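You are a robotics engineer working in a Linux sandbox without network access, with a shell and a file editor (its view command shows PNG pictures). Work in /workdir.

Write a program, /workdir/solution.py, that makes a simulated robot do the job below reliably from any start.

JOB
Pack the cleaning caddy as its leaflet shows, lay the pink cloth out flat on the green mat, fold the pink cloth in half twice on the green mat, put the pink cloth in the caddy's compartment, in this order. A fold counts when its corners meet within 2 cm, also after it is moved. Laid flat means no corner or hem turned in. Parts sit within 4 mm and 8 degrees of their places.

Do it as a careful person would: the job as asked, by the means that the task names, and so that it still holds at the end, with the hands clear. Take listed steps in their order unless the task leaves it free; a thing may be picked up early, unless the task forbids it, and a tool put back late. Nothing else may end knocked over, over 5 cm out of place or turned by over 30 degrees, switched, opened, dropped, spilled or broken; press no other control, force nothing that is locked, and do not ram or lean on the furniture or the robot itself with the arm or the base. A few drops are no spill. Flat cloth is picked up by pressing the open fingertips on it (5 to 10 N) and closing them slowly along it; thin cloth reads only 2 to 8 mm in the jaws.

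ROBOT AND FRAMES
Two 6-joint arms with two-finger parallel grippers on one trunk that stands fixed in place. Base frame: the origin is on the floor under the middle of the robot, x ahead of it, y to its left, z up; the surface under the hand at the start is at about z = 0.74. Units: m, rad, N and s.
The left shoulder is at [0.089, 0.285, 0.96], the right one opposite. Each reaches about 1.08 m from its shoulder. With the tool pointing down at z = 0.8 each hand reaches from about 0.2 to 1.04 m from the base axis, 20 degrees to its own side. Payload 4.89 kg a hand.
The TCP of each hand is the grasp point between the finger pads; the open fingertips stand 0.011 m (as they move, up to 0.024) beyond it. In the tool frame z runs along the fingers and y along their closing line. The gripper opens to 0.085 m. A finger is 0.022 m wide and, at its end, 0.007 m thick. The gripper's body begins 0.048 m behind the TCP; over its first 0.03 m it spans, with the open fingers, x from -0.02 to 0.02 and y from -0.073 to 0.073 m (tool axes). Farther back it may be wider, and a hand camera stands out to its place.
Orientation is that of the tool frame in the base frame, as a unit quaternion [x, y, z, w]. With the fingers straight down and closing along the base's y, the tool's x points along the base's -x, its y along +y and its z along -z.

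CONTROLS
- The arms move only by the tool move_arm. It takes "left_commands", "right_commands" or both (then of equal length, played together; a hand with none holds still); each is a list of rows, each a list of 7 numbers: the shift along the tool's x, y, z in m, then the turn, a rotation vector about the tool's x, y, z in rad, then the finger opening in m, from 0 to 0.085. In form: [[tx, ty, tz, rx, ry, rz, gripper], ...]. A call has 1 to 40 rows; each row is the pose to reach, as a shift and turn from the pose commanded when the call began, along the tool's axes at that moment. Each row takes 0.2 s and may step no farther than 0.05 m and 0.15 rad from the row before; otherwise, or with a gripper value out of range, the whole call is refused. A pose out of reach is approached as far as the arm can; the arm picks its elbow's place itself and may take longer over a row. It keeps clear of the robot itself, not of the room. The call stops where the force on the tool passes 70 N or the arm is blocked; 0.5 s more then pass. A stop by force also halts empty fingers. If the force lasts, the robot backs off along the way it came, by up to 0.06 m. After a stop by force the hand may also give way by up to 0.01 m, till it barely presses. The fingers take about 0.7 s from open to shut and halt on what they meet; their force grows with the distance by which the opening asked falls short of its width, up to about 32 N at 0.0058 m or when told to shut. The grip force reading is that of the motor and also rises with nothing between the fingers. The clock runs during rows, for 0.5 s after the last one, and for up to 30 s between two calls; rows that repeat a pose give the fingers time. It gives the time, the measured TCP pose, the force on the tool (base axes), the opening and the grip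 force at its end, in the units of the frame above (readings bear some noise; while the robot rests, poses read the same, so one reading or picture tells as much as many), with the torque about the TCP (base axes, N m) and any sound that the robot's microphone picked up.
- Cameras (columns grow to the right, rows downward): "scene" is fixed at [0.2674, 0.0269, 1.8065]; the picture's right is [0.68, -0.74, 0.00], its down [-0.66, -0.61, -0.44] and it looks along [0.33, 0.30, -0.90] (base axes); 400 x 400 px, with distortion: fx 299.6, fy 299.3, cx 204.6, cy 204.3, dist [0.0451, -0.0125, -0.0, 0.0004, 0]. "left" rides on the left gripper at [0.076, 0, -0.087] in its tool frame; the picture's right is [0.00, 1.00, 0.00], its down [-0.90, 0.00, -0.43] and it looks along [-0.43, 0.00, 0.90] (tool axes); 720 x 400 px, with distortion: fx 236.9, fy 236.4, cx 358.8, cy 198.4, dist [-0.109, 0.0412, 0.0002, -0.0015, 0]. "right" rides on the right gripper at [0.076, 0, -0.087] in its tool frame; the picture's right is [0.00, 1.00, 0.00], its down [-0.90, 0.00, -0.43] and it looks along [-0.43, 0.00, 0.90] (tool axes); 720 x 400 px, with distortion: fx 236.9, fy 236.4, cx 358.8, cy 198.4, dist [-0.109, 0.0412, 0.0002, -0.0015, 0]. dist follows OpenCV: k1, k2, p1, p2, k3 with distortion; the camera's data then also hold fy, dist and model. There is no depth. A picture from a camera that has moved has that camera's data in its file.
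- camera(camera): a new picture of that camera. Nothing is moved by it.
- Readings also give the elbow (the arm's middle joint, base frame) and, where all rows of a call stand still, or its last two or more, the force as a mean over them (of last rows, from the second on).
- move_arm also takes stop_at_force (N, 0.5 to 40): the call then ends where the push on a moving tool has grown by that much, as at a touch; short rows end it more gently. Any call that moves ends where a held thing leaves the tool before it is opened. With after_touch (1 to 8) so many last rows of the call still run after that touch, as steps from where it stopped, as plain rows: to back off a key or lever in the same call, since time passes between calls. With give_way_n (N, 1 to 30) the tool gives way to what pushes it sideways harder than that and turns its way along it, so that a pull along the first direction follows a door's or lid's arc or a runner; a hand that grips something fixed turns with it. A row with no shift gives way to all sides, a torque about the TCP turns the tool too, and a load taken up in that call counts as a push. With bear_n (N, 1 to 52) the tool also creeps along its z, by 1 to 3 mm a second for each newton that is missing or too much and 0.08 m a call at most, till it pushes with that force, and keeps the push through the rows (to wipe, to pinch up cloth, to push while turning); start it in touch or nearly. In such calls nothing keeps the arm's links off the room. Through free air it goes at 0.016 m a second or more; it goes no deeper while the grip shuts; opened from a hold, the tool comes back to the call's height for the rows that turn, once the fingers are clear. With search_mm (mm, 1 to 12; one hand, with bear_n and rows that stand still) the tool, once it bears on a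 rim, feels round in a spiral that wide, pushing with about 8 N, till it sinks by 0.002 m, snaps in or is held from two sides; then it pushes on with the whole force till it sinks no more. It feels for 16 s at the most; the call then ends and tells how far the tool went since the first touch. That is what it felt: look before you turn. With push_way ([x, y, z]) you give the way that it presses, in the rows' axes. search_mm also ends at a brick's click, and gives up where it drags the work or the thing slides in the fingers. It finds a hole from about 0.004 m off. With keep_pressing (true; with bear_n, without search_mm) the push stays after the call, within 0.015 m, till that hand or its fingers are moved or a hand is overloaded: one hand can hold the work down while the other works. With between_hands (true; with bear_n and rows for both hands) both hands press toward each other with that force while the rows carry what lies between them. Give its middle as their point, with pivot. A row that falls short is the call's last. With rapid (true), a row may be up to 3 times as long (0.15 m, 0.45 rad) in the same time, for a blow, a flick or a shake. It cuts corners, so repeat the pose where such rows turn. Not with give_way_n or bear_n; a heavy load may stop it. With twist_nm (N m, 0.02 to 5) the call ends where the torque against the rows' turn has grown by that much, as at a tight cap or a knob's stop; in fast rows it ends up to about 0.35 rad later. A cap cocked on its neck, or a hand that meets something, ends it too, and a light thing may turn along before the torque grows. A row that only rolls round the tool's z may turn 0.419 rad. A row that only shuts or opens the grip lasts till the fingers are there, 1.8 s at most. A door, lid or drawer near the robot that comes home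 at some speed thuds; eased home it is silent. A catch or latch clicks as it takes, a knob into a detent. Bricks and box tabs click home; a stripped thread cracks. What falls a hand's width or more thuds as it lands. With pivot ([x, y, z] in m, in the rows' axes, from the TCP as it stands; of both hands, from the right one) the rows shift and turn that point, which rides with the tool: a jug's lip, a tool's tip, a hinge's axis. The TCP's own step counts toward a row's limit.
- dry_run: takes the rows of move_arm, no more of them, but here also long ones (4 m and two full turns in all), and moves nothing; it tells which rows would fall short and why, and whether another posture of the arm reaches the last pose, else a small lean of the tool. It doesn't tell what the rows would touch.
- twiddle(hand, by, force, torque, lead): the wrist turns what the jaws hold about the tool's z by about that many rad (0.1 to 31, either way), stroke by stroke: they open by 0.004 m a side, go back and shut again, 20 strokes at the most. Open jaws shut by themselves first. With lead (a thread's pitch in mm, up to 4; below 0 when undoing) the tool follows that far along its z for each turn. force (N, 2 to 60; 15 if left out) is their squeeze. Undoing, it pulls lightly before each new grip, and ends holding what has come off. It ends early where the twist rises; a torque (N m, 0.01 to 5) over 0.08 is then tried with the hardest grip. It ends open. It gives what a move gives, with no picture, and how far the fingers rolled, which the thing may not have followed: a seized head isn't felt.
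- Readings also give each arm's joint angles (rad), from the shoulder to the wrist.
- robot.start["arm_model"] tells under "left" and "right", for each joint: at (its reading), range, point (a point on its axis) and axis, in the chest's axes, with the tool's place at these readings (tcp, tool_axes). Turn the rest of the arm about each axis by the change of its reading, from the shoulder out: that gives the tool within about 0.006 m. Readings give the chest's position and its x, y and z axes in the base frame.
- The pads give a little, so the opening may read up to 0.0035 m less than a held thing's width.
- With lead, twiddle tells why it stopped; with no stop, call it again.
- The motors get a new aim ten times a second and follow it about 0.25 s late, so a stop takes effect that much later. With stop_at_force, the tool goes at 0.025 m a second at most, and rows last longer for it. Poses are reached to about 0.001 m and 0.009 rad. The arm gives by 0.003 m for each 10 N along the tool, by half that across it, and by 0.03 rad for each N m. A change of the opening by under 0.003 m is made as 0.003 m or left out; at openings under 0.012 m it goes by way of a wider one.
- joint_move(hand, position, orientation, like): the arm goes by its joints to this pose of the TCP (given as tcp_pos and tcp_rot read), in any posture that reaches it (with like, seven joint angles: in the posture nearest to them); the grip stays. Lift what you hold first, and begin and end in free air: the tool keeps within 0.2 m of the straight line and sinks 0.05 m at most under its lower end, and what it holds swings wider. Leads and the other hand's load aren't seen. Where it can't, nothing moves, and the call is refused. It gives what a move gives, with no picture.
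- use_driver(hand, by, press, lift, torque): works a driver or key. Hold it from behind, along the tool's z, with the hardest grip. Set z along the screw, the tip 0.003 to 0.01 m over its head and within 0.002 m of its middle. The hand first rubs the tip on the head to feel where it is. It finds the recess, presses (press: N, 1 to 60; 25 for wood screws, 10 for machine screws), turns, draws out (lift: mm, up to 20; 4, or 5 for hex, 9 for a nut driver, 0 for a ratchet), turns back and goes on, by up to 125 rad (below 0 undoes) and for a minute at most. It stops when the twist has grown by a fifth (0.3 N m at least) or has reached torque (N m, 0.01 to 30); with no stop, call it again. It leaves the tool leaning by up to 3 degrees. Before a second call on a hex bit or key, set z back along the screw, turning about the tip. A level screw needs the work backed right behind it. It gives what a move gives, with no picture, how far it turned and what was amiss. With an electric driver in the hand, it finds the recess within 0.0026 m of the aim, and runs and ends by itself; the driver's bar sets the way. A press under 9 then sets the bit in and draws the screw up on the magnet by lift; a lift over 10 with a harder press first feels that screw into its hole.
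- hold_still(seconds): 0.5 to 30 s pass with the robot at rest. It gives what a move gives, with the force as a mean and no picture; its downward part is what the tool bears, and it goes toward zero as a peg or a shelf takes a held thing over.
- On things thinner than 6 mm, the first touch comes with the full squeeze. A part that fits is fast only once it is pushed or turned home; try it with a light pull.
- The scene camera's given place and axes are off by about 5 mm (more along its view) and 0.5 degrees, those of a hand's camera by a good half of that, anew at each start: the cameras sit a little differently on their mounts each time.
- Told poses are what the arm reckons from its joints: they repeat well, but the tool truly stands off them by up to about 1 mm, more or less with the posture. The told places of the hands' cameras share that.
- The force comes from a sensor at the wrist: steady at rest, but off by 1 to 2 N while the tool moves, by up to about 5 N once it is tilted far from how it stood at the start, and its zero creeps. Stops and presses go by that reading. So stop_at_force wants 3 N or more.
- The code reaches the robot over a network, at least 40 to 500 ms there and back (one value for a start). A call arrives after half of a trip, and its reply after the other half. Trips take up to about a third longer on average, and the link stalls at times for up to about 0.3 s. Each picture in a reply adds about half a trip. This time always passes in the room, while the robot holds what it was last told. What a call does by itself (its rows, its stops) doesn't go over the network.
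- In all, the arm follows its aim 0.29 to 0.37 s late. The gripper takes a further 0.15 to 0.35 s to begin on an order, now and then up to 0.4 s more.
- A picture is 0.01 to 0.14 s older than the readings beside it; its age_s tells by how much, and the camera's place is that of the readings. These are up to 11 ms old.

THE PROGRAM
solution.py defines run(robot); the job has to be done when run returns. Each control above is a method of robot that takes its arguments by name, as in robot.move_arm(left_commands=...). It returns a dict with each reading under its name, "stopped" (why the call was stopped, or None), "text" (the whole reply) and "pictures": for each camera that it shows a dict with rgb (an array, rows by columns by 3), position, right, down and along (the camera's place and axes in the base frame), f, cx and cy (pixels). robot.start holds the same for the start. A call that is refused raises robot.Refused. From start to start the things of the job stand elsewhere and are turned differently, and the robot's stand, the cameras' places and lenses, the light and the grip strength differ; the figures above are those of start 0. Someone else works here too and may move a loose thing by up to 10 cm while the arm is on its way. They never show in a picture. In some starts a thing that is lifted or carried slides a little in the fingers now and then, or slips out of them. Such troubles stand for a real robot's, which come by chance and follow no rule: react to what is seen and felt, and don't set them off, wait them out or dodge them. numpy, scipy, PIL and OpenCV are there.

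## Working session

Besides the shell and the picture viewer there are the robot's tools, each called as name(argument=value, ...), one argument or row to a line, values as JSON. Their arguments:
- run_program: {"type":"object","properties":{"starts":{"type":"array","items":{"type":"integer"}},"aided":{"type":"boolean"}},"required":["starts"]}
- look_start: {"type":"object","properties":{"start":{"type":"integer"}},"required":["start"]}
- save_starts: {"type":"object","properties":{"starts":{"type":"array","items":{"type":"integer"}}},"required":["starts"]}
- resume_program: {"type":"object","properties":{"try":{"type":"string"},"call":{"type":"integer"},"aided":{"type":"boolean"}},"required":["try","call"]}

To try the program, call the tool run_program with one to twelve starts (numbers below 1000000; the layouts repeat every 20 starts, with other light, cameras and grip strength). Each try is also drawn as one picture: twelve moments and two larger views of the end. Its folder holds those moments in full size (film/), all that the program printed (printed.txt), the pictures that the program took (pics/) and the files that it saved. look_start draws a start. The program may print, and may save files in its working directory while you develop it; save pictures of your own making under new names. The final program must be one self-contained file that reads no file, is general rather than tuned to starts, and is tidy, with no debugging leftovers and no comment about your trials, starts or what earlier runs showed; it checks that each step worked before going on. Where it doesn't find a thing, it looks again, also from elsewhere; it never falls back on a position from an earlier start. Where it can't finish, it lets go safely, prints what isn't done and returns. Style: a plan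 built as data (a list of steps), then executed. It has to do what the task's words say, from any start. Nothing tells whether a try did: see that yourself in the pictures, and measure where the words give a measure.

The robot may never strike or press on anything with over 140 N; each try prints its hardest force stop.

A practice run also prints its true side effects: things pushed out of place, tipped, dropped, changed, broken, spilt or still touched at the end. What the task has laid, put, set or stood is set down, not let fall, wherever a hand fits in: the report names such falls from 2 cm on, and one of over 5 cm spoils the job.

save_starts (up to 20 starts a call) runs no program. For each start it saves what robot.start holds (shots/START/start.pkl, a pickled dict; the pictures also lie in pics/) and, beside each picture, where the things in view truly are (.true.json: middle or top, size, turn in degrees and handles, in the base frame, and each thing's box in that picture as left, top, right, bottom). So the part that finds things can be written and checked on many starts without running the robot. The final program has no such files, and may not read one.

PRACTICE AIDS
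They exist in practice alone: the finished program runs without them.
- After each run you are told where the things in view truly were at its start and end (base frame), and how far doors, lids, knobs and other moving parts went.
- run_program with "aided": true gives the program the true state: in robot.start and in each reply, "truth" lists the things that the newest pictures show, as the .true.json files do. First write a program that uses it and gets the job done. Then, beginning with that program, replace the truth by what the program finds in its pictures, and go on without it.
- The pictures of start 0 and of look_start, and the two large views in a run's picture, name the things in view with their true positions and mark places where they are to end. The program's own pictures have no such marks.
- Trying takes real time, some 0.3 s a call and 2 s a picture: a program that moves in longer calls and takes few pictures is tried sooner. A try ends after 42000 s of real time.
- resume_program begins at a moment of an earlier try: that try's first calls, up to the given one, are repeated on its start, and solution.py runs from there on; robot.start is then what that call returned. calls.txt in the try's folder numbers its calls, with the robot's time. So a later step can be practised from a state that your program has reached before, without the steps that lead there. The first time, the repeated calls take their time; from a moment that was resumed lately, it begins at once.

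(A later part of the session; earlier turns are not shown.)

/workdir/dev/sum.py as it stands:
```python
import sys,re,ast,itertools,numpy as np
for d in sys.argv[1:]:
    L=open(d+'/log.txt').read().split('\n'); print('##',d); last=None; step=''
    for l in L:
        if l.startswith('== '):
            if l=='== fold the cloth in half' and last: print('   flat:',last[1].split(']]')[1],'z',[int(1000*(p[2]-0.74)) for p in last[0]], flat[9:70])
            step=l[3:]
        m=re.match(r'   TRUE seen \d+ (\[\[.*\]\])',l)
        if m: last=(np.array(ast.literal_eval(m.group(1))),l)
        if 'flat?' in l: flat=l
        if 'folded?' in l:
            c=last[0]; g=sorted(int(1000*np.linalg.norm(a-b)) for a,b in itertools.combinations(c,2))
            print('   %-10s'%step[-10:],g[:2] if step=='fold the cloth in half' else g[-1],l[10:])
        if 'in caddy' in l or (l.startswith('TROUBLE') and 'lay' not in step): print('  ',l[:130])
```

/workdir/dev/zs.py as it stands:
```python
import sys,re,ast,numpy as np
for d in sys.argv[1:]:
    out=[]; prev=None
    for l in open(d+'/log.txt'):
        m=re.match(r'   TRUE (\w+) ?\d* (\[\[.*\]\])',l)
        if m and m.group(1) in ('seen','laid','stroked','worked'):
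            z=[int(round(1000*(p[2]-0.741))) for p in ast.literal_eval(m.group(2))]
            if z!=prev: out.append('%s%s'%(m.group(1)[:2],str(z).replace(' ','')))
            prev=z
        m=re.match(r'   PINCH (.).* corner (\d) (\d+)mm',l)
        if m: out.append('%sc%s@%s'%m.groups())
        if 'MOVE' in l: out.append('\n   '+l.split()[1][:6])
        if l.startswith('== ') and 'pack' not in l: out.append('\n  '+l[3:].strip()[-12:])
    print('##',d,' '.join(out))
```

```bash
cd /workdir; python3 dev/sum.py runs/048_*; python3 dev/zs.py runs/048_* | cut -c1-220; python3 dev/vec.py runs/048_* | cut -c1-220
```

```text
## runs/048_start500
   TROUBLE the contact cleaner can does not go into its well
   flat:  01 292 23 295 03 292 12 292 02 417 13 411 open 0.99 z [4, 1, 4, 4] sides [0.293 0.293 0.288 0.293] stray 0.004 area 0.985 [0.017
   th in half [5, 8]  sides [0.1495 0.2983 0.1477 0.2951] stray 0.0077
   half again 11  sides [0.149  0.1496 0.1419 0.1494] stray 0.0055
   ompartment 11  sides [0.1492 0.1504 0.1424 0.1494] stray 0.0059
   ompartment 12  sides [0.149  0.1491 0.1363 0.1364] stray 0.0095
      in caddy [0.07849206 0.08357138] [-0.00733824  0.01001928]
## runs/048_start503
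   flat:  01 292 23 290 03 290 12 294 02 413 13 412 open 0.98 z [1, 6, 12, 1] sides [0.296 0.292 0.29  0.293] stray 0.006 area 0.991 [0.01 
   th in half [8, 15]  sides [0.1477 0.3002 0.1482 0.2948] stray 0.0102
   half again 19  sides [0.1529 0.1521 0.144  0.1488] stray 0.0076
   ompartment 19  sides [0.1528 0.1526 0.1436 0.1483] stray 0.0075
   ompartment 19  sides [0.1582 0.1562 0.134  0.1407] stray 0.0110
      in caddy [0.08296702 0.08461576] [0.00284944 0.00466904]
## runs/048_start504
   TROUBLE the contact cleaner can has slipped from the fingers
   flat:  01 288 23 290 03 289 12 295 02 407 13 415 open 0.98 z [1, 2, 1, 1] sides [0.287 0.298 0.289 0.29 ] stray 0.007 area 0.979 [0.021
   th in half [5, 7]  sides [0.1491 0.2911 0.1459 0.2961] stray 0.0025
   half again 125  sides [0.2275 0.1255 0.1409 0.2285] stray 0.0716
   TROUBLE the fold is not neat
   flat:  01 293 23 293 03 292 12 291 02 413 13 413 open 0.99 z [10, 1, 1, 1] sides [0.289 0.29  0.293 0.296] stray 0.005 area 0.987 [0.018
   th in half [4, 5]  sides [0.1443 0.2952 0.1504 0.2975] stray 0.0052
   half again 8  sides [0.15   0.1478 0.1471 0.1476] stray 0.0052
   ompartment 8  sides [0.1507 0.148  0.1454 0.1477] stray 0.0049
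   ompartment 7  sides [0.155  0.1526 0.1334 0.1319] stray 0.0084
      in caddy [0.08012214 0.0789128 ] [0.00157517 0.00187576]
## runs/048_start505
   flat:  01 287 23 290 03 293 12 292 02 410 13 412 open 0.98 z [1, 4, 1, 2] sides [0.289 0.292 0.292 0.293] stray 0.005 area 0.980 [0.021
   th in half [5, 9]  sides [0.1493 0.2972 0.1478 0.2963] stray 0.0062
   half again 12  sides [0.1485 0.15   0.1446 0.1463] stray 0.0049
   ompartment 12  sides [0.1488 0.1497 0.1454 0.1469] stray 0.0053
   ompartment 12  sides [0.1515 0.1503 0.141  0.143 ] stray 0.0065
      in caddy [0.07977232 0.08460883] [0.0014366  0.00784776]
## runs/048_start506
   flat:  01 294 23 291 03 290 12 298 02 416 13 413 open 1.0 z [3, 6, 1, 1] sides [0.294 0.291 0.295 0.293] stray 0.004 area 0.994 [0.008
   th in half [4, 9]  sides [0.149  0.2992 0.1488 0.2939] stray 0.0080
   half again 12  sides [0.1552 0.1493 0.1455 0.1478] stray 0.0056
   ompartment 12  sides [0.154  0.1494 0.1462 0.1476] stray 0.0057
   ompartment 18  sides [0.1667 0.15   0.1392 0.1443] stray 0.0175
      in caddy [0.08222655 0.10095172] [-0.00530355  0.01400649]
## runs/048_start507
   flat:  01 289 23 291 03 292 12 295 02 413 13 412 open 1.0 z [1, 8, 2, 6] sides [0.29  0.294 0.295 0.294] stray 0.005 area 0.995 [0.011
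   th in half [5, 11]  sides [0.1483 0.2948 0.1489 0.2983] stray 0.0045
   half again 16  sides [0.1507 0.149  0.1464 0.1491] stray 0.0051
   ompartment 16  sides [0.15   0.149  0.1463 0.149 ] stray 0.0045
   ompartment 19  sides [0.1554 0.1494 0.1381 0.1419] stray 0.0086
      in caddy [0.0806019  0.08701522] [-0.0051448   0.00924522]
## runs/048_start509
   flat:  01 284 23 287 03 295 12 293 02 403 13 417 open 0.98 z [4, 3, 11, 1] sides [0.293 0.292 0.294 0.286] stray 0.005 area 0.980 [0.02 
   th in half [7, 19]  sides [0.1492 0.2956 0.147  0.2953] stray 0.0036
   half again 130  sides [0.1794 0.1372 0.1444 0.197 ] stray 0.0417
   TROUBLE the fold is not neat
   flat:  01 292 23 294 03 291 12 296 02 415 13 415 open 1.0 z [2, 8, 7, 2] sides [0.294 0.293 0.295 0.294] stray 0.004 area 0.999 [0.005
   th in half [4, 13]  sides [0.1493 0.293  0.1479 0.2965] stray 0.0035
   half again 16  sides [0.1474 0.1517 0.1466 0.1484] stray 0.0048
   ompartment 16  sides [0.1479 0.1514 0.1455 0.1487] stray 0.0046
   ompartment 17  sides [0.1499 0.1503 0.1404 0.1439] stray 0.0054
      in caddy [0.07712145 0.0837863 ] [-0.00013598  0.00607223]
## runs/048_start510
   TROUBLE the grease pot has slipped from the fingers
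   flat:  01 281 23 292 03 295 12 292 02 406 13 413 open 0.98 z [1, 5, 1, 8] sides [0.286 0.295 0.295 0.29 ] stray 0.007 area 0.981 [0.022
   th in half [5, 7]  sides [0.1487 0.2948 0.1487 0.293 ] stray 0.0041
   half again 113  sides [0.1841 0.1395 0.1425 0.1794] stray 0.0294
   TROUBLE the fold is not neat
## runs/048_start511
   flat:  01 292 23 283 03 291 12 293 02 416 13 403 open 0.99 z [1, 9, 1, 1] sides [0.297 0.295 0.285 0.292] stray 0.006 area 0.986 [0.018
   th in half [6, 12]  sides [0.15   0.2994 0.1488 0.2976] stray 0.0099
   half again 10  sides [0.1492 0.1513 0.1487 0.147 ] stray 0.0040
   ompartment 10  sides [0.1495 0.1503 0.1485 0.1477] stray 0.0045
   ompartment 9  sides [0.1538 0.1512 0.1369 0.1388] stray 0.0085
      in caddy [0.09123753 0.0862723 ] [ 0.00636484 -0.00113147]
## runs/048_start512
   TROUBLE the contact cleaner can has slipped from the fingers
   flat:  01 287 23 294 03 291 12 294 02 414 13 410 open 0.99 z [5, 1, 1, 2] sides [0.291 0.295 0.295 0.293] stray 0.006 area 0.994 [0.016
   th in half [5, 6]  sides [0.1489 0.293  0.1492 0.2993] stray 0.0046
   half again 16  sides [0.1474 0.1504 0.1497 0.1499] stray 0.0036
   ompartment 16  sides [0.1478 0.15   0.1491 0.15  ] stray 0.0030
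   ompartment 16  sides [0.1548 0.1535 0.138  0.1329] stray 0.0093
      in caddy [0.08989787 0.08731352] [0.0060276 0.0041635]
## runs/048_start513
   flat:  01 294 23 291 03 292 12 293 02 415 13 411 open 0.99 z [1, 1, 1, 1] sides [0.289 0.292 0.291 0.293] stray 0.005 area 0.982 [0.017
   th in half [2, 6]  sides [0.1472 0.2925 0.1496 0.2953] stray 0.0064
   half again 7  sides [0.1481 0.1489 0.1463 0.1498] stray 0.0035
   ompartment 7  sides [0.1482 0.1487 0.1459 0.1495] stray 0.0036
   ompartment 15  sides [0.1643 0.1551 0.1258 0.1264] stray 0.0134
      in caddy [0.08367717 0.08133855] [-3.48474106e-05 -1.07700490e-03]
## runs/048_start518
   flat:  01 292 23 291 03 289 12 297 02 413 13 414 open 0.99 z [1, 5, 1, 1] sides [0.294 0.292 0.291 0.294] stray 0.005 area 0.992 [0.015
   th in half [2, 5]  sides [0.1457 0.2923 0.1492 0.2966] stray 0.0047
   half again 12  sides [0.1506 0.151  0.1474 0.149 ] stray 0.0074
   ompartment 12  sides [0.1504 0.151  0.1468 0.1493] stray 0.0070
   ompartment 9  sides [0.1486 0.1518 0.1404 0.1435] stray 0.0068
      in caddy [0.08017644 0.08417582] [0.00229759 0.00488549]
## runs/048_start500 
  nd the items 
  or the cloth se[0,18,20,0] 
  oth out flat 
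   pick_a lc1@57 lc2@53 la[2,0,20,0] se[1,0,9,0] 
   pick_a lc0@30 la[14,0,23,0] se[11,0,23,0] 
   spread lc2@36 rc3@64 la[0,0,3,0] se[0,0,6,0] 
   spread lc2@37 rc1@22 la[3,0,1,3] se[3,0,3,3] 
  loth in half lc0@131 rc2@130 la[3,1,0,0] 
  n half again lc3@184 rc1@120 la[0,5,2,1] 
   compartment lc1@169 se[5,11,8,6]
## runs/048_start503 
  nd the items 
  or the cloth se[0,17,20,0] 
  oth out flat 
   pick_a lc3@11 la[0,6,0,7] se[0,6,0,0] 
   spread lc1@19 rc2@71 la[0,0,0,9] se[0,4,0,16] 
   spread lc1@24 rc2@56 la[0,0,0,5] se[0,3,0,6] 
   spread lc0@23 rc3@26 la[0,4,11,0] se[0,5,11,0] 
   brush 
  loth in half lc0@124 rc2@131 la[2,0,15,4] se[1,0,15,1] 
  n half again lc1@182 rc3@126 la[1,3,19,2] 
   compartment lc2@171 se[6,8,23,7]
## runs/048_start504 
  nd the items 
  or the cloth se[0,23,25,0] 
  oth out flat 
   pick_a lc3@23 la[0,8,0,0] 
   spread lc1@23 rc0@70 la[0,0,0,0] se[0,5,0,0] 
   spread lc1@83 rc3@28 la[0,0,0,5] se[0,0,0,2] 
   spread lc1@53 rc3@29 la[3,0,0,0] se[2,0,0,0] 
   spread lc1@25 rc2@22 la[0,0,0,0] se[0,1,0,0] 
   stroke 
  loth in half lc0@130 rc1@131 la[1,1,6,2] 
  n half again lc0@180 rc2@117 la[-10,4,0,0] se[-11,4,0,0] 
  oth out flat 
   pick_a lc2@102 la[5,0,1,2] se[5,0,0,2] 
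   spread lc0@22 rc3@85 la[0,2,12,4] se[0,1,6,4] 
   spread lc0@31 rc3@22 la[8,0,0,0] se[3,0,0,1] 
   stroke st[0,0,0,1] st[9,0,0,0] st[13,0,0,0] 
   brush wo[14,0,0,0] 
   stroke st[13,0,0,0] 
   spread lc3@23 rc2@23 la[8,0,0,0] 
   stroke st[9,0,0,0] 
  loth in half lc2@129 rc1@131 la[0,1,2,0] 
  n half again lc3@180 rc1@123 la[3,5,0,1] 
   compartment lc1@167 se[7,10,5,6]
## runs/048_start505 
  nd the items 
  or the cloth se[0,10,48,0] 
  oth out flat 
   shove se[0,13,51,0] 
   pick_a lc3@26 la[13,0,0,12] se[13,0,0,14] 
   shove se[14,0,0,14] 
   spread lc0@16 rc3@20 la[1,0,0,15] se[4,0,0,4] 
   spread lc0@28 rc3@28 la[22,1,0,19] se[16,1,0,10] 
   spread lc1@24 rc2@23 la[0,0,0,2] se[0,3,0,1] 
  loth in half lc0@131 rc2@130 la[2,0,3,1] 
  n half again lc1@181 rc3@118 la[0,1,7,1] se[0,1,8,1] 
   compartment lc2@169 se[5,7,14,6]
## runs/048_start506 
  nd the items 
  or the cloth se[0,27,46,1] 
  oth out flat 
   shove se[0,23,32,1] 
   pick_a lc3@32 la[0,2,0,17] se[0,2,0,15] 
   spread lc1@19 rc3@68 la[9,0,0,0] 
   spread lc0@25 rc3@22 la[2,5,0,0] se[0,4,0,0] 
   stroke st[2,5,0,0] 
  loth in half lc3@129 rc2@132 la[0,0,3,0] se[0,0,2,0] 
  n half again lc1@182 rc2@120 la[3,2,7,0] 
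   compartment lc1@168 se[8,8,13,5]
## runs/048_start507 
  nd the items 
  or the cloth se[0,17,16,8] 
  oth out flat 
   shove se[0,15,21,8] 
   pick_a lc3@25 lc3@39 lc3@30 la[0,0,0,13] se[0,0,0,0] 
   spread lc1@16 rc3@84 la[5,0,0,0] 
   pick_a lc3@40 la[1,12,1,13] se[0,12,1,7] 
   spread lc2@36 rc3@14 la[0,12,8,2] se[3,12,9,0] 
   spread lc1@20 rc2@20 la[0,2,0,5] se[0,7,3,4] 
   spread lc3@23 rc2@24 la[0,7,0,3] se[0,7,1,5] 
  loth in half lc2@129 rc1@129 la[0,11,5,0] 
  n half again lc0@180 rc2@122 la[6,15,0,5] se[6,15,0,6] 
   compartment lc1@169 se[11,20,5,12]
## runs/048_start509 
  nd the items 
  or the cloth se[0,28,28,2] 
  oth out flat 
   shove se[0,26,28,2] 
   pick_a lc3@31 la[0,11,0,1] se[0,11,0,0] 
   spread lc1@21 rc2@56 la[0,0,0,0] se[0,3,0,1] 
   spread lc1@89 rc3@22 la[0,2,14,0] se[0,2,15,0] 
   spread lc1@21 rc2@26 la[2,0,8,0] se[3,3,11,0] 
   stroke st[3,2,10,0] 
  loth in half lc0@130 rc1@130 la[0,0,17,0] 
  n half again lc0@179 rc2@127 la[0,-4,8,0] 
  oth out flat 
   pick_a lc3@102 la[0,1,0,0] 
   pick_a lc0@33 la[0,0,0,0] se[0,4,0,0] 
   spread lc1@31 rc0@42 la[6,0,1,14] se[6,4,0,15] 
   stroke st[6,4,0,14] st[6,4,2,12] 
   spread lc0@20 rc3@26 la[0,7,6,0] se[1,7,6,1] 
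  loth in half lc3@130 rc2@131 la[0,1,13,3] se[0,0,13,3] 
  n half again lc3@182 rc3@124 la[3,4,16,0] 
   compartment lc2@170 se[8,8,21,5]
## runs/048_start510 
  nd the items 
  or the cloth se[0,8,49,4] 
  oth out flat 
   pick_a lc3@28 la[4,12,0,10] se[4,12,0,3] 
   spread lc1@21 rc2@56 la[0,0,0,2] se[0,4,0,3] 
   spread lc0@55 rc3@14 lc0@51 la[0,5,9,0] se[0,5,8,0] 
   spread lc1@22 rc2@26 la[0,0,0,16] se[0,0,0,17] 
   stroke st[0,3,0,17] st[0,4,0,18] 
   brush wo[0,4,0,8] se[0,4,0,7] 
  loth in half lc3@131 rc1@128 la[0,0,3,6] 
  n half again lc2@184 rc2@116 la[-8,-6,0,3] 
  oth out flat 
   pick_a lc0@157 la[0,4,8,0] se[0,4,9,0] 
   pick_a lc1@96 la[0,0,2,0] 
   pick_a lc3@29 la[3,0,0,2] se[2,0,0,0] 
   spread lc1@21 rc2@36 la[0,0,2,1] se[0,0,2,2] 
   stroke st[0,0,2,1] st[0,0,2,2] 
   brush wo[0,3,2,2] se[0,0,2,2] 
   stroke st[0,-2,2,2] st[0,-3,2,2] 
   spread lc1@32 rc2@26 rc2@23 la[0,0,2,0] se[0,32,14,0] 
   stroke 
   brush wo[0,2,12,0] se[0,21,12,0] 
   spread lc0@23 rc3@25 la[0,0,0,0] 
   stroke st[0,0,0,8] 
   brush wo[0,0,0,7] 
   spread lc3@22 rc2@22 la[1,10,0,2] se[1,10,2,3] 
   stroke st[1,9,9,18] 
   brush wo[2,9,9,18] 
  oth out flat 
   stroke st[2,10,8,18] 
   spread lc0@27 rc1@24 la[1,1,0,0]
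## runs/048_start511 
  nd the items 
  or the cloth se[0,22,23,0] 
  oth out flat 
   pick_a lc3@42 lc3@28 la[0,21,0,3] se[0,20,0,2] 
   spread lc1@27 rc0@21 la[0,17,0,1] se[1,0,0,1] 
   stroke st[3,0,0,1] st[0,0,0,1] st[-9,0,0,1] 
   brush wo[-7,0,0,1] se[-10,0,0,1] 
   stroke st[-21,0,0,1] st[-25,0,0,1] 
   spread lc1@28 rc2@24 la[0,2,0,0] se[0,6,13,0] 
   stroke st[0,7,12,0] st[0,11,12,0] 
   brush 
   stroke st[0,0,11,0] st[0,3,10,0] st[0,6,10,0] 
   spread lc0@25 rc3@24 la[0,10,0,0] 
   stroke 
   brush wo[0,8,0,0] 
  loth in half lc3@129 rc1@129 la[0,0,3,2] 
  n half again lc1@178 rc3@123 la[1,2,5,0] 
   compartment lc1@168 se[6,7,11,5]
## runs/048_start512 
  nd the items 
  or the cloth se[0,15,51,1] 
  oth out flat 
   pick_a lc3@30 la[0,8,0,11] se[0,8,0,10] 
   spread lc1@24 rc2@47 la[0,0,5,5] se[0,1,4,0] 
   spread lc1@21 rc0@6 la[0,22,3,0] se[0,16,6,0] 
   stroke st[0,16,1,0] st[0,16,0,0] 
   brush wo[0,10,0,0] se[0,6,0,0] 
   stroke st[0,3,0,0] 
   spread lc1@28 rc0@12 lc1@31 la[12,11,1,2] se[2,8,1,2] 
   spread lc2@21 rc3@22 la[5,0,0,0] se[4,0,0,1] 
  loth in half lc3@130 rc1@127 la[10,5,0,1] 
  n half again lc1@182 rc0@125 la[15,11,4,0] se[15,12,4,0] 
   compartment lc0@172 se[20,17,9,5]
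## runs/048_start513 
  nd the items 
  or the cloth se[0,17,26,2] 
  oth out flat 
   pick_a lc3@26 la[4,1,0,1] se[4,1,0,0] 
   spread lc1@36 rc2@76 la[0,13,0,2] se[0,2,-24,2] 
   spread lc2@23 rc3@24 la[0,0,0,0] se[0,0,0,1] 
   spread lc0@21 rc3@22 la[0,0,0,0] 
   stroke 
   spread lc0@13 rc3@23 la[2,0,0,0] se[0,0,0,0] 
   stroke 
   spread lc3@31 rc2@25 la[0,0,1,0] se[1,0,0,0] 
   stroke st[0,0,1,0] st[1,0,0,0] 
   brush wo[3,0,0,0] wo[1,0,0,0] 
   stroke st[0,0,0,0] 
  loth in half lc3@130 rc0@132 la[0,4,1,0] 
  n half again lc2@185 rc1@127 la[2,6,0,1] 
   compartment lc1@169 se[7,10,7,7]
## runs/048_start518 
  nd the items 
  or the cloth se[0,21,24,10] 
  oth out flat 
   pick_a lc3@25 lc3@34 lc3@28 la[7,6,0,24] se[7,6,0,4] 
   spread lc1@22 rc3@96 la[4,0,2,0] se[4,3,2,0] 
   spread lc0@21 rc3@26 la[0,3,0,0] 
   stroke st[0,4,0,0] 
  loth in half lc3@131 rc1@131 lc3@115 la[0,0,1,1] 
  n half again lc1@183 rc2@121 la[2,3,8,0] 
   compartment lc3@173 se[7,8,12,5]

500 F1 L-R near [-7  4 -1] far [-4  2 -3] 
      F2 nR(  6, -2, 5) nL( -4, -1, 2) fR(  0,  0, 0) fL( -3,  4, 1) max 11
      ST nR(  8,  1, 6) nL( -4,  0, 3) fR(  0, -2, 0) fL( -4,  1, 1) max 12
503 F1 L-R near [  2   0 -15] far [6 6 0] 
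      F2 nR(  3,  1,19) nL( -4,  4, 3) fR(  5, -7, 2) fL( -4,  1, 1) max 19
      ST nR(  4,  3,18) nL( -6,  5, 3) fR(  6, -7, 2) fL( -4,  0, 1) max 19
504 F1 L-R near [-3  4 -5] far [-3  4 -1] 
      F2 nR( 37,-52, 0) nL(-36, 44, 4) fR( 33,-40, 0) fL(-35, 50,-11) max 125
504 F1 L-R near [-3  5 -1] far [-3  2 -2] 
      F2 nR(  0,  1, 5) nL( -2,  0, 3) fR(  2, -5, 0) fL(  0,  3, 1) max 8
      ST nR(  4,  1, 5) nL( -3,  1, 2) fR(  1, -4, 0) fL( -2,  2, 1) max 7
505 F1 L-R near [ 4  2 -3] far [4 9 1] 
      F2 nR(  0,  0, 8) nL( -4,  4, 1) fR(  5, -5, 1) fL( -2,  1, 0) max 12
      ST nR(  4,  3, 9) nL( -4,  4, 2) fR(  2, -6, 1) fL( -2, -1, 0) max 12
506 F1 L-R near [ 4  2 -2] far [5 8 0] 
      F2 nR( -1,  0, 7) nL( -3,  6, 2) fR(  5, -4, 0) fL(  0, -2, 3) max 12
      ST nR(  2,  6, 8) nL( -2, 10, 3) fR(  2, -8, 0) fL( -2, -6, 3) max 18
507 F1 L-R near [ -1   4 -11] far [ 0  2 -5] 
      F2 nR(  0,  3,15) nL( -3,  4, 6) fR(  2, -4, 0) fL(  0, -2, 6) max 16
      ST nR(  3,  6,15) nL( -4,  6, 6) fR(  1, -7, 0) fL( -1, -4, 7) max 19
509 F1 L-R near [ -9   4 -17] far [-5  5  0] 
      F2 nR( 20,-48, 8) nL(-22, 27,-4) fR( 23,-51, 0) fL(-22, 72, 0) max 130
509 F1 L-R near [ -3   2 -13] far [ 2  2 -3] 
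      F2 nR(  4,  0,16) nL( -4,  2, 4) fR(  3, -3, 0) fL( -2,  1, 3) max 16
      ST nR(  4,  2,16) nL( -4,  3, 3) fR(  2, -4, 0) fL( -2, -1, 3) max 17
510 F1 L-R near [-1  5 -3] far [-4  2 -6] 
      F2 nR( 30,-48, 0) nL(-20, 29,-6) fR( 14,-33, 3) fL(-24, 52,-8) max 113
511 F1 L-R near [ 4  4 -3] far [ 8  9 -2] 
      F2 nR( -2,  0, 5) nL( -2,  4, 2) fR(  4, -5, 0) fL(  0,  0, 1) max 10
      ST nR(  2,  2, 6) nL( -3,  4, 2) fR(  2, -4, 0) fL( -1, -2, 1) max 9
512 F1 L-R near [-2  3 -5] far [ 5  3 -1] 
      F2 nR(  2, -1,15) nL( -3,  5,12) fR(  4, -3, 0) fL( -2, -1, 4) max 16
      ST nR(  3,  2,15) nL( -3,  4,12) fR(  4, -4, 0) fL( -3, -3, 4) max 16
513 F1 L-R near [-4  3 -4] far [ 2  2 -1] 
      F2 nR(  2,  0, 6) nL( -4,  0, 2) fR(  3, -2, 0) fL( -2,  2, 1) max 7
      ST nR(  2,  6, 5) nL( -4,  4, 2) fR(  5, -9, 2) fL( -2, -1, 2) max 15
518 F1 L-R near [ 1  2 -1] far [ 2  5 -1] 
      F2 nR(  4, -5, 8) nL( -3,  2, 3) fR(  2,  0, 0) fL( -2,  4, 2) max 12
      ST nR(  4, -1, 7) nL( -4,  1, 3) fR(  2, -1, 0) fL( -3,  1, 2) max 9
```

```bash
cd /workdir; cat dev/sum.py dev/zs.py dev/vec.py dev/r9.py dev/r12.py dev/brief.sh; ls runs | tail -30; ls runs/048_start506
```

```text
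import sys,re,ast,itertools,numpy as np
for d in sys.argv[1:]:
    L=open(d+'/log.txt').read().split('\n'); print('##',d); last=None; step=''
    for l in L:
        if l.startswith('== '):
            if l=='== fold the cloth in half' and last: print('   flat:',last[1].split(']]')[1],'z',[int(1000*(p[2]-0.74)) for p in last[0]], flat[9:70])
            step=l[3:]
        m=re.match(r'   TRUE seen \d+ (\[\[.*\]\])',l)
        if m: last=(np.array(ast.literal_eval(m.group(1))),l)
        if 'flat?' in l: flat=l
        if 'folded?' in l:
            c=last[0]; g=sorted(int(1000*np.linalg.norm(a-b)) for a,b in itertools.combinations(c,2))
            print('   %-10s'%step[-10:],g[:2] if step=='fold the cloth in half' else g[-1],l[10:])
        if 'in caddy' in l or (l.startswith('TROUBLE') and 'lay' not in step): print('  ',l[:130])
import sys,re,ast,numpy as np
for d in sys.argv[1:]:
    out=[]; prev=None
    for l in open(d+'/log.txt'):
        m=re.match(r'   TRUE (\w+) ?\d* (\[\[.*\]\])',l)
        if m and m.group(1) in ('seen','laid','stroked','worked'):
            z=[int(round(1000*(p[2]-0.741))) for p in ast.literal_eval(m.group(2))]
            if z!=prev: out.append('%s%s'%(m.group(1)[:2],str(z).replace(' ','')))
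            prev=z
        m=re.match(r'   PINCH (.).* corner (\d) (\d+)mm',l)
        if m: out.append('%sc%s@%s'%m.groups())
        if 'MOVE' in l: out.append('\n   '+l.split()[1][:6])
        if l.startswith('== ') and 'pack' not in l: out.append('\n  '+l[3:].strip()[-12:])
    print('##',d,' '.join(out))
import sys,re,ast,itertools,numpy as np
np.set_printoptions(linewidth=200)
for d in sys.argv[1:]:
    L=open(d+'/log.txt').read().split('\n'); step=''; k=0
    for l in L:
        if l.startswith('== '):
            step=l[3:]; k=0
            if step=='fold the cloth in half': flat=c.copy()
        m=re.match(r'   TRUE seen \d+ (\[\[.*\]\])',l)
        if m: c=np.array(ast.literal_eval(m.group(1)))*1000
        if 'folded?' in l:
            k+=1
            if step=='fold the cloth in half':
                order=np.argsort(flat[:,1]); bot=sorted(order[:2],key=lambda i:flat[i,0]); top=sorted(order[2:],key=lambda i:flat[i,0])
                # which half ends on top: by height
                print('\n'+d[-3:],'F1 L-R near',(c[top[0]]-c[bot[0]]).round().astype(int),'far',(c[top[1]]-c[bot[1]]).round().astype(int),end=' ')
                ids=[bot[0],top[0],bot[1],top[1]]
            elif step.endswith('again') or k==2:
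                r=c[ids]-c[ids].mean(0)*[1,1,0]-[0,0,741 if step.endswith('again') else 746]
                print('\n     ','F2' if step.endswith('again') else 'ST',' '.join('%s(%3d,%3d,%2d)'%(n,*p) for n,p in zip(('nR','nL','fR','fL'),r.round())),'max %d'%max(np.linalg.norm(a-b) for a,b in itertools.combinations(c,2)),end='')
def run(robot):
    robot = Spy(robot); bench = setup_at(robot, 0, 0); rig = bench.rig
    bench.cloth = see_cloth(bench); flatness(bench.cloth)
    for step in (fold_once, fold_again, stow):
        try: log('==', step.__name__); step(bench)
        except Trouble as e: log('TROUBLE', e); print('TROUBLE', step.__name__, e); break
    print('clock', robot.clock)
def run(robot):
    robot = Spy(robot); bench = setup_at(robot, 0, 0); rig = bench.rig
    log('BEGIN', time.strftime('%H:%M:%S'), TRIAL)
    bench.cloth = see_cloth(bench); flatness(bench.cloth)
    for step in (fold_once, fold_again):
        try: log('==', step.__name__); step(bench)
        except Trouble as e: log('TROUBLE', e); print('TROUBLE', step.__name__, e); break
    show(bench, 'END'); log('FINISH', time.strftime('%H:%M:%S'))
#!/bin/bash
for d in "$@"; do echo "=== $d"; sed -n '/== lay the cloth/,$p' $d/log.txt | grep -E 'MOVE|PINCH|span|TROUBLE|flat\?|^== ' | sed -E 's/ +flat\? sides.*stray 0.(...) area (....).*/\n s\1 a\2/; s/ +MOVE (.{4}).*/ \1/; s/ +PINCH (.)[a-z]* try (.) open 0.0(..) w 0.0(...) corner (.) ([0-9]+)mm/ \1:w\4c\5@\6/; s/TROUBLE the cloth has slipped from the fingers/SLIP/; s/ +span 0.(...) way / sp\1 /' | tr '\n' '~' | sed 's/~~/ |/g; s/~/ /g; s/w0/w/g' | tr -s ' '; echo; done
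039_start414
039_start415
039_start416
039_start417
039_start418
039_start419
039_start420
039_start422
039_start425
039_start429
040_start301
041_start301
042_start301
043_start301
044_start301
045_start301
046_start301
047_start0
048_start500
048_start503
048_start504
048_start505
048_start506
048_start507
048_start509
048_start510
048_start511
048_start512
048_start513
048_start518
calls.txt
cloth.pkl
film
film.png
log.txt
pics
printed.txt
snap_01.jpg
snap_02.jpg
snap_03.jpg
snap_04.jpg
snap_05.jpg
snap_06.jpg
snap_07.jpg
snap_08.jpg
snap_09.jpg
snap_10.jpg
snap_11.jpg
snap_12.jpg
snap_13.jpg
snap_14.jpg
snap_15.jpg
solution.py
```

```bash
cd /workdir; for v in v6 v7 v8 v9 v10; do echo "== $v"; grep -n -A14 "def plan_drape" dev/$v/j_fold.py 2>/dev/null | grep -E "middle|edges|ledge|LEDGE" | cut -c1-200; done; grep -n -i "ledge" dev/v*/j_fold.py dev/notes.py | cut -c1-220; head -c 1500 dev/notes.py
```

```text
== v6
23-    """How both hands can pinch the cloth's middle line, lift it and lay it down along `way`, with the fold at `end`."""
27-    across, middle, half = unit(left - right), (left + right) / 2, np.linalg.norm(left - right) / 2 - inset
29-        spots = {hand: Spot(middle + half * SIDE[hand] * across, SIDE[hand] * across, flip, opening) for hand, flip in zip(HANDS, flips)}
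35-                lift[hand] = [tip_pose(rig, hand, at(middle + share * (end - stations[0][0] * way - middle)
== v7
23-    """How both hands can pinch a middle line of the cloth, lift it and lay it down leftward, with the fold at `end`."""
27-    edges = (corners + np.roll(corners, -1, 0)) / 2
28-    for (left, right), flips in itertools.product((edges[[3, 1]], edges[[2, 0]]), itertools.product((0, np.pi), repeat=2)):
29-        across, middle, half = unit(left - right), (left + right) / 2, np.linalg.norm(left - right) / 2 - 0.018
30-        spots = {hand: Spot(middle + half * SIDE[hand] * across, SIDE[hand] * across, flip, 0.04) for hand, flip in zip(HANDS, flips)}
35-            ways[hand] = [tip_pose(rig, hand, at(middle + share * (end - stations[0][0] * way - middle)
== v8
23-    """How both hands can pinch a middle line of the cloth, lift it and lay it down leftward, with the fold at `end`."""
27-    edges = (corners + np.roll(corners, -1, 0)) / 2
28-    for (left, right), flips in itertools.product((edges[[3, 1]], edges[[2, 0]]), itertools.product((0, np.pi), repeat=2)):
29-        across, middle, half = unit(left - right), (left + right) / 2, np.linalg.norm(left - right) / 2 - 0.018
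30-        spots = {hand: Spot(middle + half * SIDE[hand] * across, SIDE[hand] * across, flip, 0.04) for hand, flip in zip(HANDS, flips)}
35-            ways[hand] = [tip_pose(rig, hand, at(middle + share * (end - stations[0][0] * way - middle)
== v9
23-    """How both hands can pinch a middle line of the cloth, lift it and lay it down leftward, with the fold at `end`."""
27-    edges = (corners + np.roll(corners, -1, 0)) / 2
28-    for (left, right), flips in itertools.product((edges[[3, 1]], edges[[2, 0]]), itertools.product((0, np.pi), repeat=2)):
29-        across, middle, half = unit(left - right), (left + right) / 2, np.linalg.norm(left - right) / 2 - 0.018
30-        spots = {hand: Spot(middle + half * SIDE[hand] * across, SIDE[hand] * across, flip, 0.04) for hand, flip in zip(HANDS, flips)}
35-            ways[hand] = [tip_pose(rig, hand, at(middle + share * (end - stations[0][0] * way - middle)
== v10
23-    """How both hands can pinch a middle line of the cloth, lift it and lay it down leftward, with the fold at `end`."""
27-    edges = (corners + np.roll(corners, -1, 0)) / 2
28-    for (left, right), flips in itertools.product((edges[[3, 1]], edges[[2, 0]]), itertools.product((0, np.pi), repeat=2)):
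29-        across, middle, half = unit(left - right), (left + right) / 2, np.linalg.norm(left - right) / 2 - 0.018
30-        spots = {hand: Spot(middle + half * SIDE[hand] * across, SIDE[hand] * across, flip, 0.04) for hand, flip in zip(HANDS, flips)}
35-            ways[hand] = [tip_pose(rig, hand, at(middle + share * (end - stations[0][0] * way - middle)
dev/v10/j_fold.py:67:    On the open side the fingers lean onto the ledge of the lower ply, which would otherwise stay lying.
import sys,pickle,cv2,numpy as np
# usage: notes.py run cols scale filter...
N=pickle.load(open(sys.argv[1]+'/notes.pkl','rb')); cols=int(sys.argv[2]); sc=float(sys.argv[3])
ims=[]
for tag,pic,*_ in N:
    if any(f in tag for f in sys.argv[4:]):
        im=np.ascontiguousarray(cv2.rotate(np.asarray(pic['rgb'])[:,:,::-1],cv2.ROTATE_180)[:,140:580]); cv2.putText(im,tag,(5,390),0,0.6,(0,255,255),2); ims.append(im)
while len(ims)%cols: ims.append(np.zeros_like(ims[0]))
cv2.imwrite('/workdir/my/a.png',cv2.resize(np.vstack([np.hstack(ims[i:i+cols]) for i in range(0,len(ims),cols)]),None,fx=sc,fy=sc,interpolation=cv2.INTER_AREA))
```

```bash
cd /workdir; for s in 503 504 509 510 506; do echo "## $s"; grep -n -E "^== (fold|put)|folded\?" runs/048_start$s/log.txt | head -8; grep -B3 -m1 -A1 "^== fold the cloth in half$" runs/048_start$s/log.txt | cut -c1-150; done; sed -n '/^== fold the cloth in half$/,$p' runs/048_start503/log.txt | cut -c1-210 | head -90
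```

```text
## 503
255:== fold the cloth in half
272:   folded? sides [0.1477 0.3002 0.1482 0.2948] stray 0.0102
273:== fold the cloth in half again
294:   folded? sides [0.1529 0.1521 0.144  0.1488] stray 0.0076
295:== put the cloth in the compartment
302:   folded? sides [0.1528 0.1526 0.1436 0.1483] stray 0.0075
321:   folded? sides [0.1582 0.1562 0.134  0.1407] stray 0.0110
#185 pic left
   TRUE seen 11 [[0.728, 0.126, 0.741], [0.436, 0.122, 0.746], [0.442, -0.172, 0.752], [0.732, -0.164, 0.741]] 01 292 23 290 03 290 12 294 02 413 13 4
   flat? sides [0.296 0.292 0.29  0.293] stray 0.006 area 0.991 [0.01  0.011 0.02  0.016]
== fold the cloth in half
   drapes [(0.0002, 11), (0.005, 6)]
## 504
297:== fold the cloth in half
314:   folded? sides [0.1491 0.2911 0.1459 0.2961] stray 0.0025
315:== fold the cloth in half again
348:   folded? sides [0.2275 0.1255 0.1409 0.2285] stray 0.0716
556:== fold the cloth in half
573:   folded? sides [0.1443 0.2952 0.1504 0.2975] stray 0.0052
574:== fold the cloth in half again
595:   folded? sides [0.15   0.1478 0.1471 0.1476] stray 0.0052
#200 pic left
   TRUE seen 14 [[0.753, 0.22, 0.741], [0.465, 0.227, 0.742], [0.466, -0.068, 0.741], [0.756, -0.069, 0.741]] 01 288 23 290 03 289 12 295 02 407 13 41
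   flat? sides [0.287 0.298 0.289 0.29 ] stray 0.007 area 0.979 [0.021 0.026 0.022 0.031]
== fold the cloth in half
   drapes [(0.0003, 11), (0.005, 6)]
## 509
248:== fold the cloth in half
265:   folded? sides [0.1492 0.2956 0.147  0.2953] stray 0.0036
266:== fold the cloth in half again
287:   folded? sides [0.1794 0.1372 0.1444 0.197 ] stray 0.0417
402:== fold the cloth in half
419:   folded? sides [0.1493 0.293  0.1479 0.2965] stray 0.0035
420:== fold the cloth in half again
441:   folded? sides [0.1474 0.1517 0.1466 0.1484] stray 0.0048
#165 pic left
   TRUE seen 12 [[0.707, 0.257, 0.744], [0.424, 0.277, 0.743], [0.411, -0.016, 0.751], [0.697, -0.038, 0.741]] 01 284 23 287 03 295 12 293 02 403 13 4
   flat? sides [0.293 0.292 0.294 0.286] stray 0.005 area 0.980 [0.02  0.012 0.027 0.016]
== fold the cloth in half
   drapes [(0.0004, 11), (0.0048, 6)]
## 510
339:== fold the cloth in half
356:   folded? sides [0.1487 0.2948 0.1487 0.293 ] stray 0.0041
357:== fold the cloth in half again
378:   folded? sides [0.1841 0.1395 0.1425 0.1794] stray 0.0294
#244 pic left
   TRUE seen 14 [[0.634, 0.14, 0.741], [0.354, 0.12, 0.745], [0.373, -0.171, 0.741], [0.664, -0.153, 0.748]] 01 281 23 292 03 295 12 292 02 406 13 413
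   flat? sides [0.286 0.295 0.295 0.29 ] stray 0.007 area 0.981 [0.022 0.02  0.008 0.033]
== fold the cloth in half
   drapes [(0.0, 11), (0.0048, 6)]
## 506
245:== fold the cloth in half
262:   folded? sides [0.149  0.2992 0.1488 0.2939] stray 0.0080
263:== fold the cloth in half again
285:   folded? sides [0.1552 0.1493 0.1455 0.1478] stray 0.0056
286:== put the cloth in the compartment
293:   folded? sides [0.154  0.1494 0.1462 0.1476] stray 0.0057
312:   folded? sides [0.1667 0.15   0.1392 0.1443] stray 0.0175
#180 pic left
   TRUE seen 11 [[0.904, 0.225, 0.743], [0.612, 0.259, 0.746], [0.581, -0.037, 0.741], [0.871, -0.063, 0.741]] 01 294 23 291 03 290 12 298 02 416 13 4
   flat? sides [0.294 0.291 0.295 0.293] stray 0.004 area 0.994 [0.008 0.017 0.011 0.006]
== fold the cloth in half
   drapes [(-0.001, 11), (0.0017, 6)]
== fold the cloth in half
   drapes [(0.0002, 11), (0.005, 6)]
#186 t=475.1 l[0.7112, -0.0206, 0.7695] F[0.3, -1.2, -0.2] w0.0404 r[0.4544, -0.0252, 0.7694] F[-0.1, -0.3, 0.2] w0.0404  (11s)
#187 t=483.4 l[0.7119, -0.0216, 0.7658] F[0.4, -1.6, 7.1] M[0.09, 0.08, -0.01] w0.0036 r[0.4551, -0.0245, 0.7655] F[0.2, -1.4, 6.6] M[0.01, 0.2, 0.03] w0.0029 bear_n=7  (71s)
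   PINCH left try 0 open 0.040 w 0.0036 corner 0 124mm
   PINCH right try 0 open 0.040 w 0.0029 corner 2 131mm
   TRUE pinched [[0.734, 0.101, 0.741], [0.439, 0.107, 0.746], [0.439, -0.155, 0.751], [0.732, -0.149, 0.741]] 01 295 23 293 03 250 12 262 02 391 13 389 open 0.88
#188 t=487.4 l[0.6981, -0.1191, 0.9311] F[1.0, -0.5, 0.1] w0.0029 r[0.4401, -0.1203, 0.9309] F[0.3, 0.5, -0.7] w0.0029  (55s)
   TRUE hang [[0.721, -0.11, 0.782], [0.427, -0.109, 0.773], [0.423, -0.124, 0.773], [0.713, -0.128, 0.776]] 01 294 23 290 03 21 12 16 02 298 13 287 open 0.09
#189 t=491.2 l[0.6993, 0.0914, 0.7752] F[0.9, -0.5, -0.4] w0.0029 r[0.4417, 0.0911, 0.7748] F[0.1, -1.2, -1.1] w0.0029  (73s)
   TRUE laid [[0.723, -0.041, 0.743], [0.428, -0.052, 0.741], [0.426, -0.052, 0.756], [0.718, -0.047, 0.745]] 01 295 23 292 03 8 12 15 02 297 13 290 open 0.5
#190 t=493.1 l[0.6994, 0.0915, 0.7752] F[0.8, -0.4, -0.4] w0.0248 r[0.4418, 0.0908, 0.775] F[0.1, -0.7, -1.1] w0.0248  (27s)
#191 t=494.6 l[0.6993, 0.1255, 0.8367] F[0.5, -0.6, 0.0] w0.0248 r[0.4425, 0.1248, 0.8361] F[0.2, -1.3, -1.4] w0.0248  (14s)
   part [0.03]
#192 t=499.0 l[0.5703, -0.047, 0.9233] F[0.4, -1.5, -0.8] w0.0852 r[0.3691, -0.3578, 1.0603] F[0.4, 0.1, -0.2] w0.0852  (19s)
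#193 pic left
   TRUE seen 12 [[0.723, -0.042, 0.742], [0.428, -0.052, 0.741], [0.426, -0.052, 0.756], [0.717, -0.048, 0.742]] 01 295 23 291 03 8 12 15 02 297 13 289 open 0.52
   folded? sides [0.1477 0.3002 0.1482 0.2948] stray 0.0102
== fold the cloth in half again
   drapes 0.0099584719073974
   part [0.025]
#194 t=504.3 l[0.5411, 0.0812, 0.8618] F[1.0, -0.9, -0.6] w0.0452 r[0.5427, -0.0438, 0.8624] F[0.0, 0.4, 0.5] w0.0452  (18s)
#195 t=506.2 l[0.5713, 0.0813, 0.7689] F[0.9, -1.3, 0.4] w0.0452 r[0.5732, -0.0428, 0.7709] F[0.1, 0.5, 1.1] w0.0452  (8s)
#196 t=515.1 l[0.5719, 0.0808, 0.7661] F[-0.4, -1.1, 13.1] M[0.12, 0.22, -0.02] w0.0044 r[0.5742, -0.0407, 0.7681] F[1.0, 0.4, 13.1] M[-0.13, -0.12, -0.02] w0.0075 bear_n=12  (114s)
   PINCH left try 0 open 0.045 w 0.0044 corner 1 182mm
   PINCH right try 0 open 0.045 w 0.0075 corner 3 126mm
   TRUE pinched [[0.707, -0.044, 0.742], [0.444, -0.049, 0.741], [0.443, -0.049, 0.756], [0.7, -0.05, 0.742]] 01 263 23 257 03 9 12 15 02 264 13 256 open 0.45
#197 t=517.6 l[0.5714, 0.0807, 0.9287] F[1.2, -1.0, -0.8] w0.0044 r[0.5727, -0.0428, 0.9281] F[0.3, 0.6, -0.2] w0.0052  (30s)
   TRUE lifted [[0.587, -0.046, 0.769], [0.572, -0.046, 0.768], [0.557, -0.047, 0.774], [0.591, -0.055, 0.779]] 01 15 23 35 03 14 12 16 02 30 13 24 open 0.07
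#198 t=522.0 l[0.3751, 0.0798, 0.8297] F[0.2, -2.3, -0.1] w0.0044 r[0.3749, -0.0436, 0.8273] F[-1.6, 0.8, 0.0] w0.0048  (41s)
   TRUE hang [[0.356, -0.046, 0.673], [0.343, -0.044, 0.674], [0.331, -0.05, 0.686], [0.362, -0.054, 0.681]] 01 13 23 32 03 13 12 18 02 28 13 23 open 0.08
#199 t=525.3 l[0.5759, 0.0797, 0.7745] F[-1.4, -1.9, -0.2] w0.0044 r[0.5753, -0.0432, 0.7744] F[-2.6, 1.1, 0.3] w0.0048  (39s)
   TRUE laid [[0.428, -0.051, 0.742], [0.427, -0.048, 0.744], [0.433, -0.051, 0.76], [0.436, -0.059, 0.743]] 01 4 23 19 03 11 12 17 02 19 13 14 open 0.26
#200 t=527.0 l[0.576, 0.0795, 0.7747] F[-1.4, -2.0, -0.1] w0.0252 r[0.5752, -0.0432, 0.7745] F[-2.4, 1.1, 0.3] w0.0248  (15s)
#201 t=528.6 l[0.6208, 0.0797, 0.8286] F[0.3, -2.0, -0.5] w0.0252 r[0.6194, -0.0608, 0.8263] F[-1.7, 1.3, -0.7] w0.0252  (10s)
   part [0.08]
#202 t=533.6 l[0.5618, 0.0213, 0.9226] F[1.3, -1.1, -0.3] w0.0852 r[0.3698, -0.3587, 1.0589] F[0.5, -0.2, -1.0] w0.0852  (8s)
#203 pic left
   TRUE seen 13 [[0.427, -0.051, 0.742], [0.427, -0.048, 0.744], [0.434, -0.051, 0.76], [0.436, -0.059, 0.743]] 01 4 23 19 03 12 12 18 02 19 13 14 open 0.27
   folded? sides [0.1529 0.1521 0.144  0.1488] stray 0.0076
== put the cloth in the compartment
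#204 t=538.1 l[0.5099, 0.2999, 1.0997] F[0.0, -1.4, 0.6] w0.0852  (7s)
#205 pic left
   part [0.092]
#206 t=542.3 l[0.5653, 0.0193, 0.9226] F[0.1, -0.9, -0.1] w0.0852 r[0.3702, -0.3589, 1.0602] F[0.3, 0.1, -1.0] w0.0852  (8s)
#207 pic left
   TRUE seen 14 [[0.427, -0.051, 0.742], [0.427, -0.048, 0.744], [0.434, -0.051, 0.76], [0.436, -0.059, 0.743]] 01 4 23 19 03 12 12 18 02 19 13 14 open 0.27
   folded? sides [0.1528 0.1526 0.1436 0.1483] stray 0.0075
#208 t=546.3 l[0.5596, 0.0782, 0.7677] F[0.0, -1.6, 0.5] w0.0504 r[0.3704, -0.3576, 1.0602] F[0.9, -0.1, -0.1] w0.0852  (9s)
#209 t=555.9 l[0.5602, 0.0782, 0.7668] F[0.5, -1.5, 7.2] M[0.08, 0.14, 0.0] w0.0040 bear_n=7  (119s)
   PINCH left try 0 open 0.050 w 0.0040 corner 2 171mm
   TRUE pinched [[0.433, -0.041, 0.742], [0.433, -0.039, 0.744], [0.44, -0.044, 0.757], [0.442, -0.051, 0.743]] 01 3 23 16 03 13 12 16 02 17 13 15 open 0.23
#210 t=557.8 l[0.5622, 0.0919, 0.8167] F[0.5, -1.2, -0.6] w0.0036  (25s)
   TRUE drawn [[0.451, -0.022, 0.742], [0.45, -0.019, 0.744], [0.459, -0.023, 0.759], [0.46, -0.03, 0.743]] 01 4 23 17 03 12 12 18 02 19 13 15 open 0.21
#211 t=561.2 l[0.5955, 0.2479, 0.8243] F[0.3, -2.0, -0.4] w0.0036  (45s)
   TRUE drawn [[0.527, 0.109, 0.742], [0.525, 0.111, 0.744], [0.535, 0.11, 0.758], [0.539, 0.104, 0.743]] 01 3 23 17 03 13 12 17 02 18 13 16 open 0.2
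#212 t=564.1 l[0.6752, 0.3372, 0.8095] F[-0.1, -1.4, -0.9] w0.0036  (41s)
   TRUE drawn [[0.574, 0.221, 0.78], [0.572, 0.222, 0.779], [0.583, 0.236, 0.789], [0.585, 0.221, 0.782]] 01 2 23 17 03 11 12 20 02 20 13 13 open 0.2
#213 t=566.3 l[0.7137, 0.3824, 0.7826] F[0.3, -0.8, 0.2] w0.0036  (33s)
   TRUE drawn [[0.592, 0.253, 0.747], [0.59, 0.258, 0.749], [0.599, 0.255, 0.764], [0.602, 0.246, 0.748]] 01 6 23 19 03 12 12 18 02 18 13 17 open 0.23
#214 t=568.3 l[0.7136, 0.3825, 0.7826] F[0.2, -0.8, -0.1] w0.0296  (38s)
#215 t=569.8 l[0.7136, 0.3826, 0.8521] F[0.7, -0.4, -0.7] w0.0296  (7s)
   part [0.023]
#216 t=572.6 l[0.7235, 0.3228, 0.9229] F[0.8, -1.0, -0.6] w0.0852 r[0.3695, -0.3582, 1.06] F[0.6, 0.5, 0.1] w0.0852  (9s)
#217 pic left
   TRUE seen 15 [[0.591, 0.253, 0.747], [0.589, 0.258, 0.749], [0.6, 0.256, 0.764], [0.602, 0.246, 0.748]] 01 6 23 19 03 13 12 19 02 19 13 18 open 0.26
   folded? sides [0.1582 0.1562 0.134  0.1407] stray 0.0110
   in caddy [0.08296702 0.08461576] [0.00284944 0.00466904]
#218 t=577.0 l[0.3697, 0.4392, 1.0598] F[0.9, -1.2, -0.4] w0.0852 r[0.3699, -0.3579, 1.0599] F[-0.2, -0.1, -0.6] w0.0852  (12s)
```

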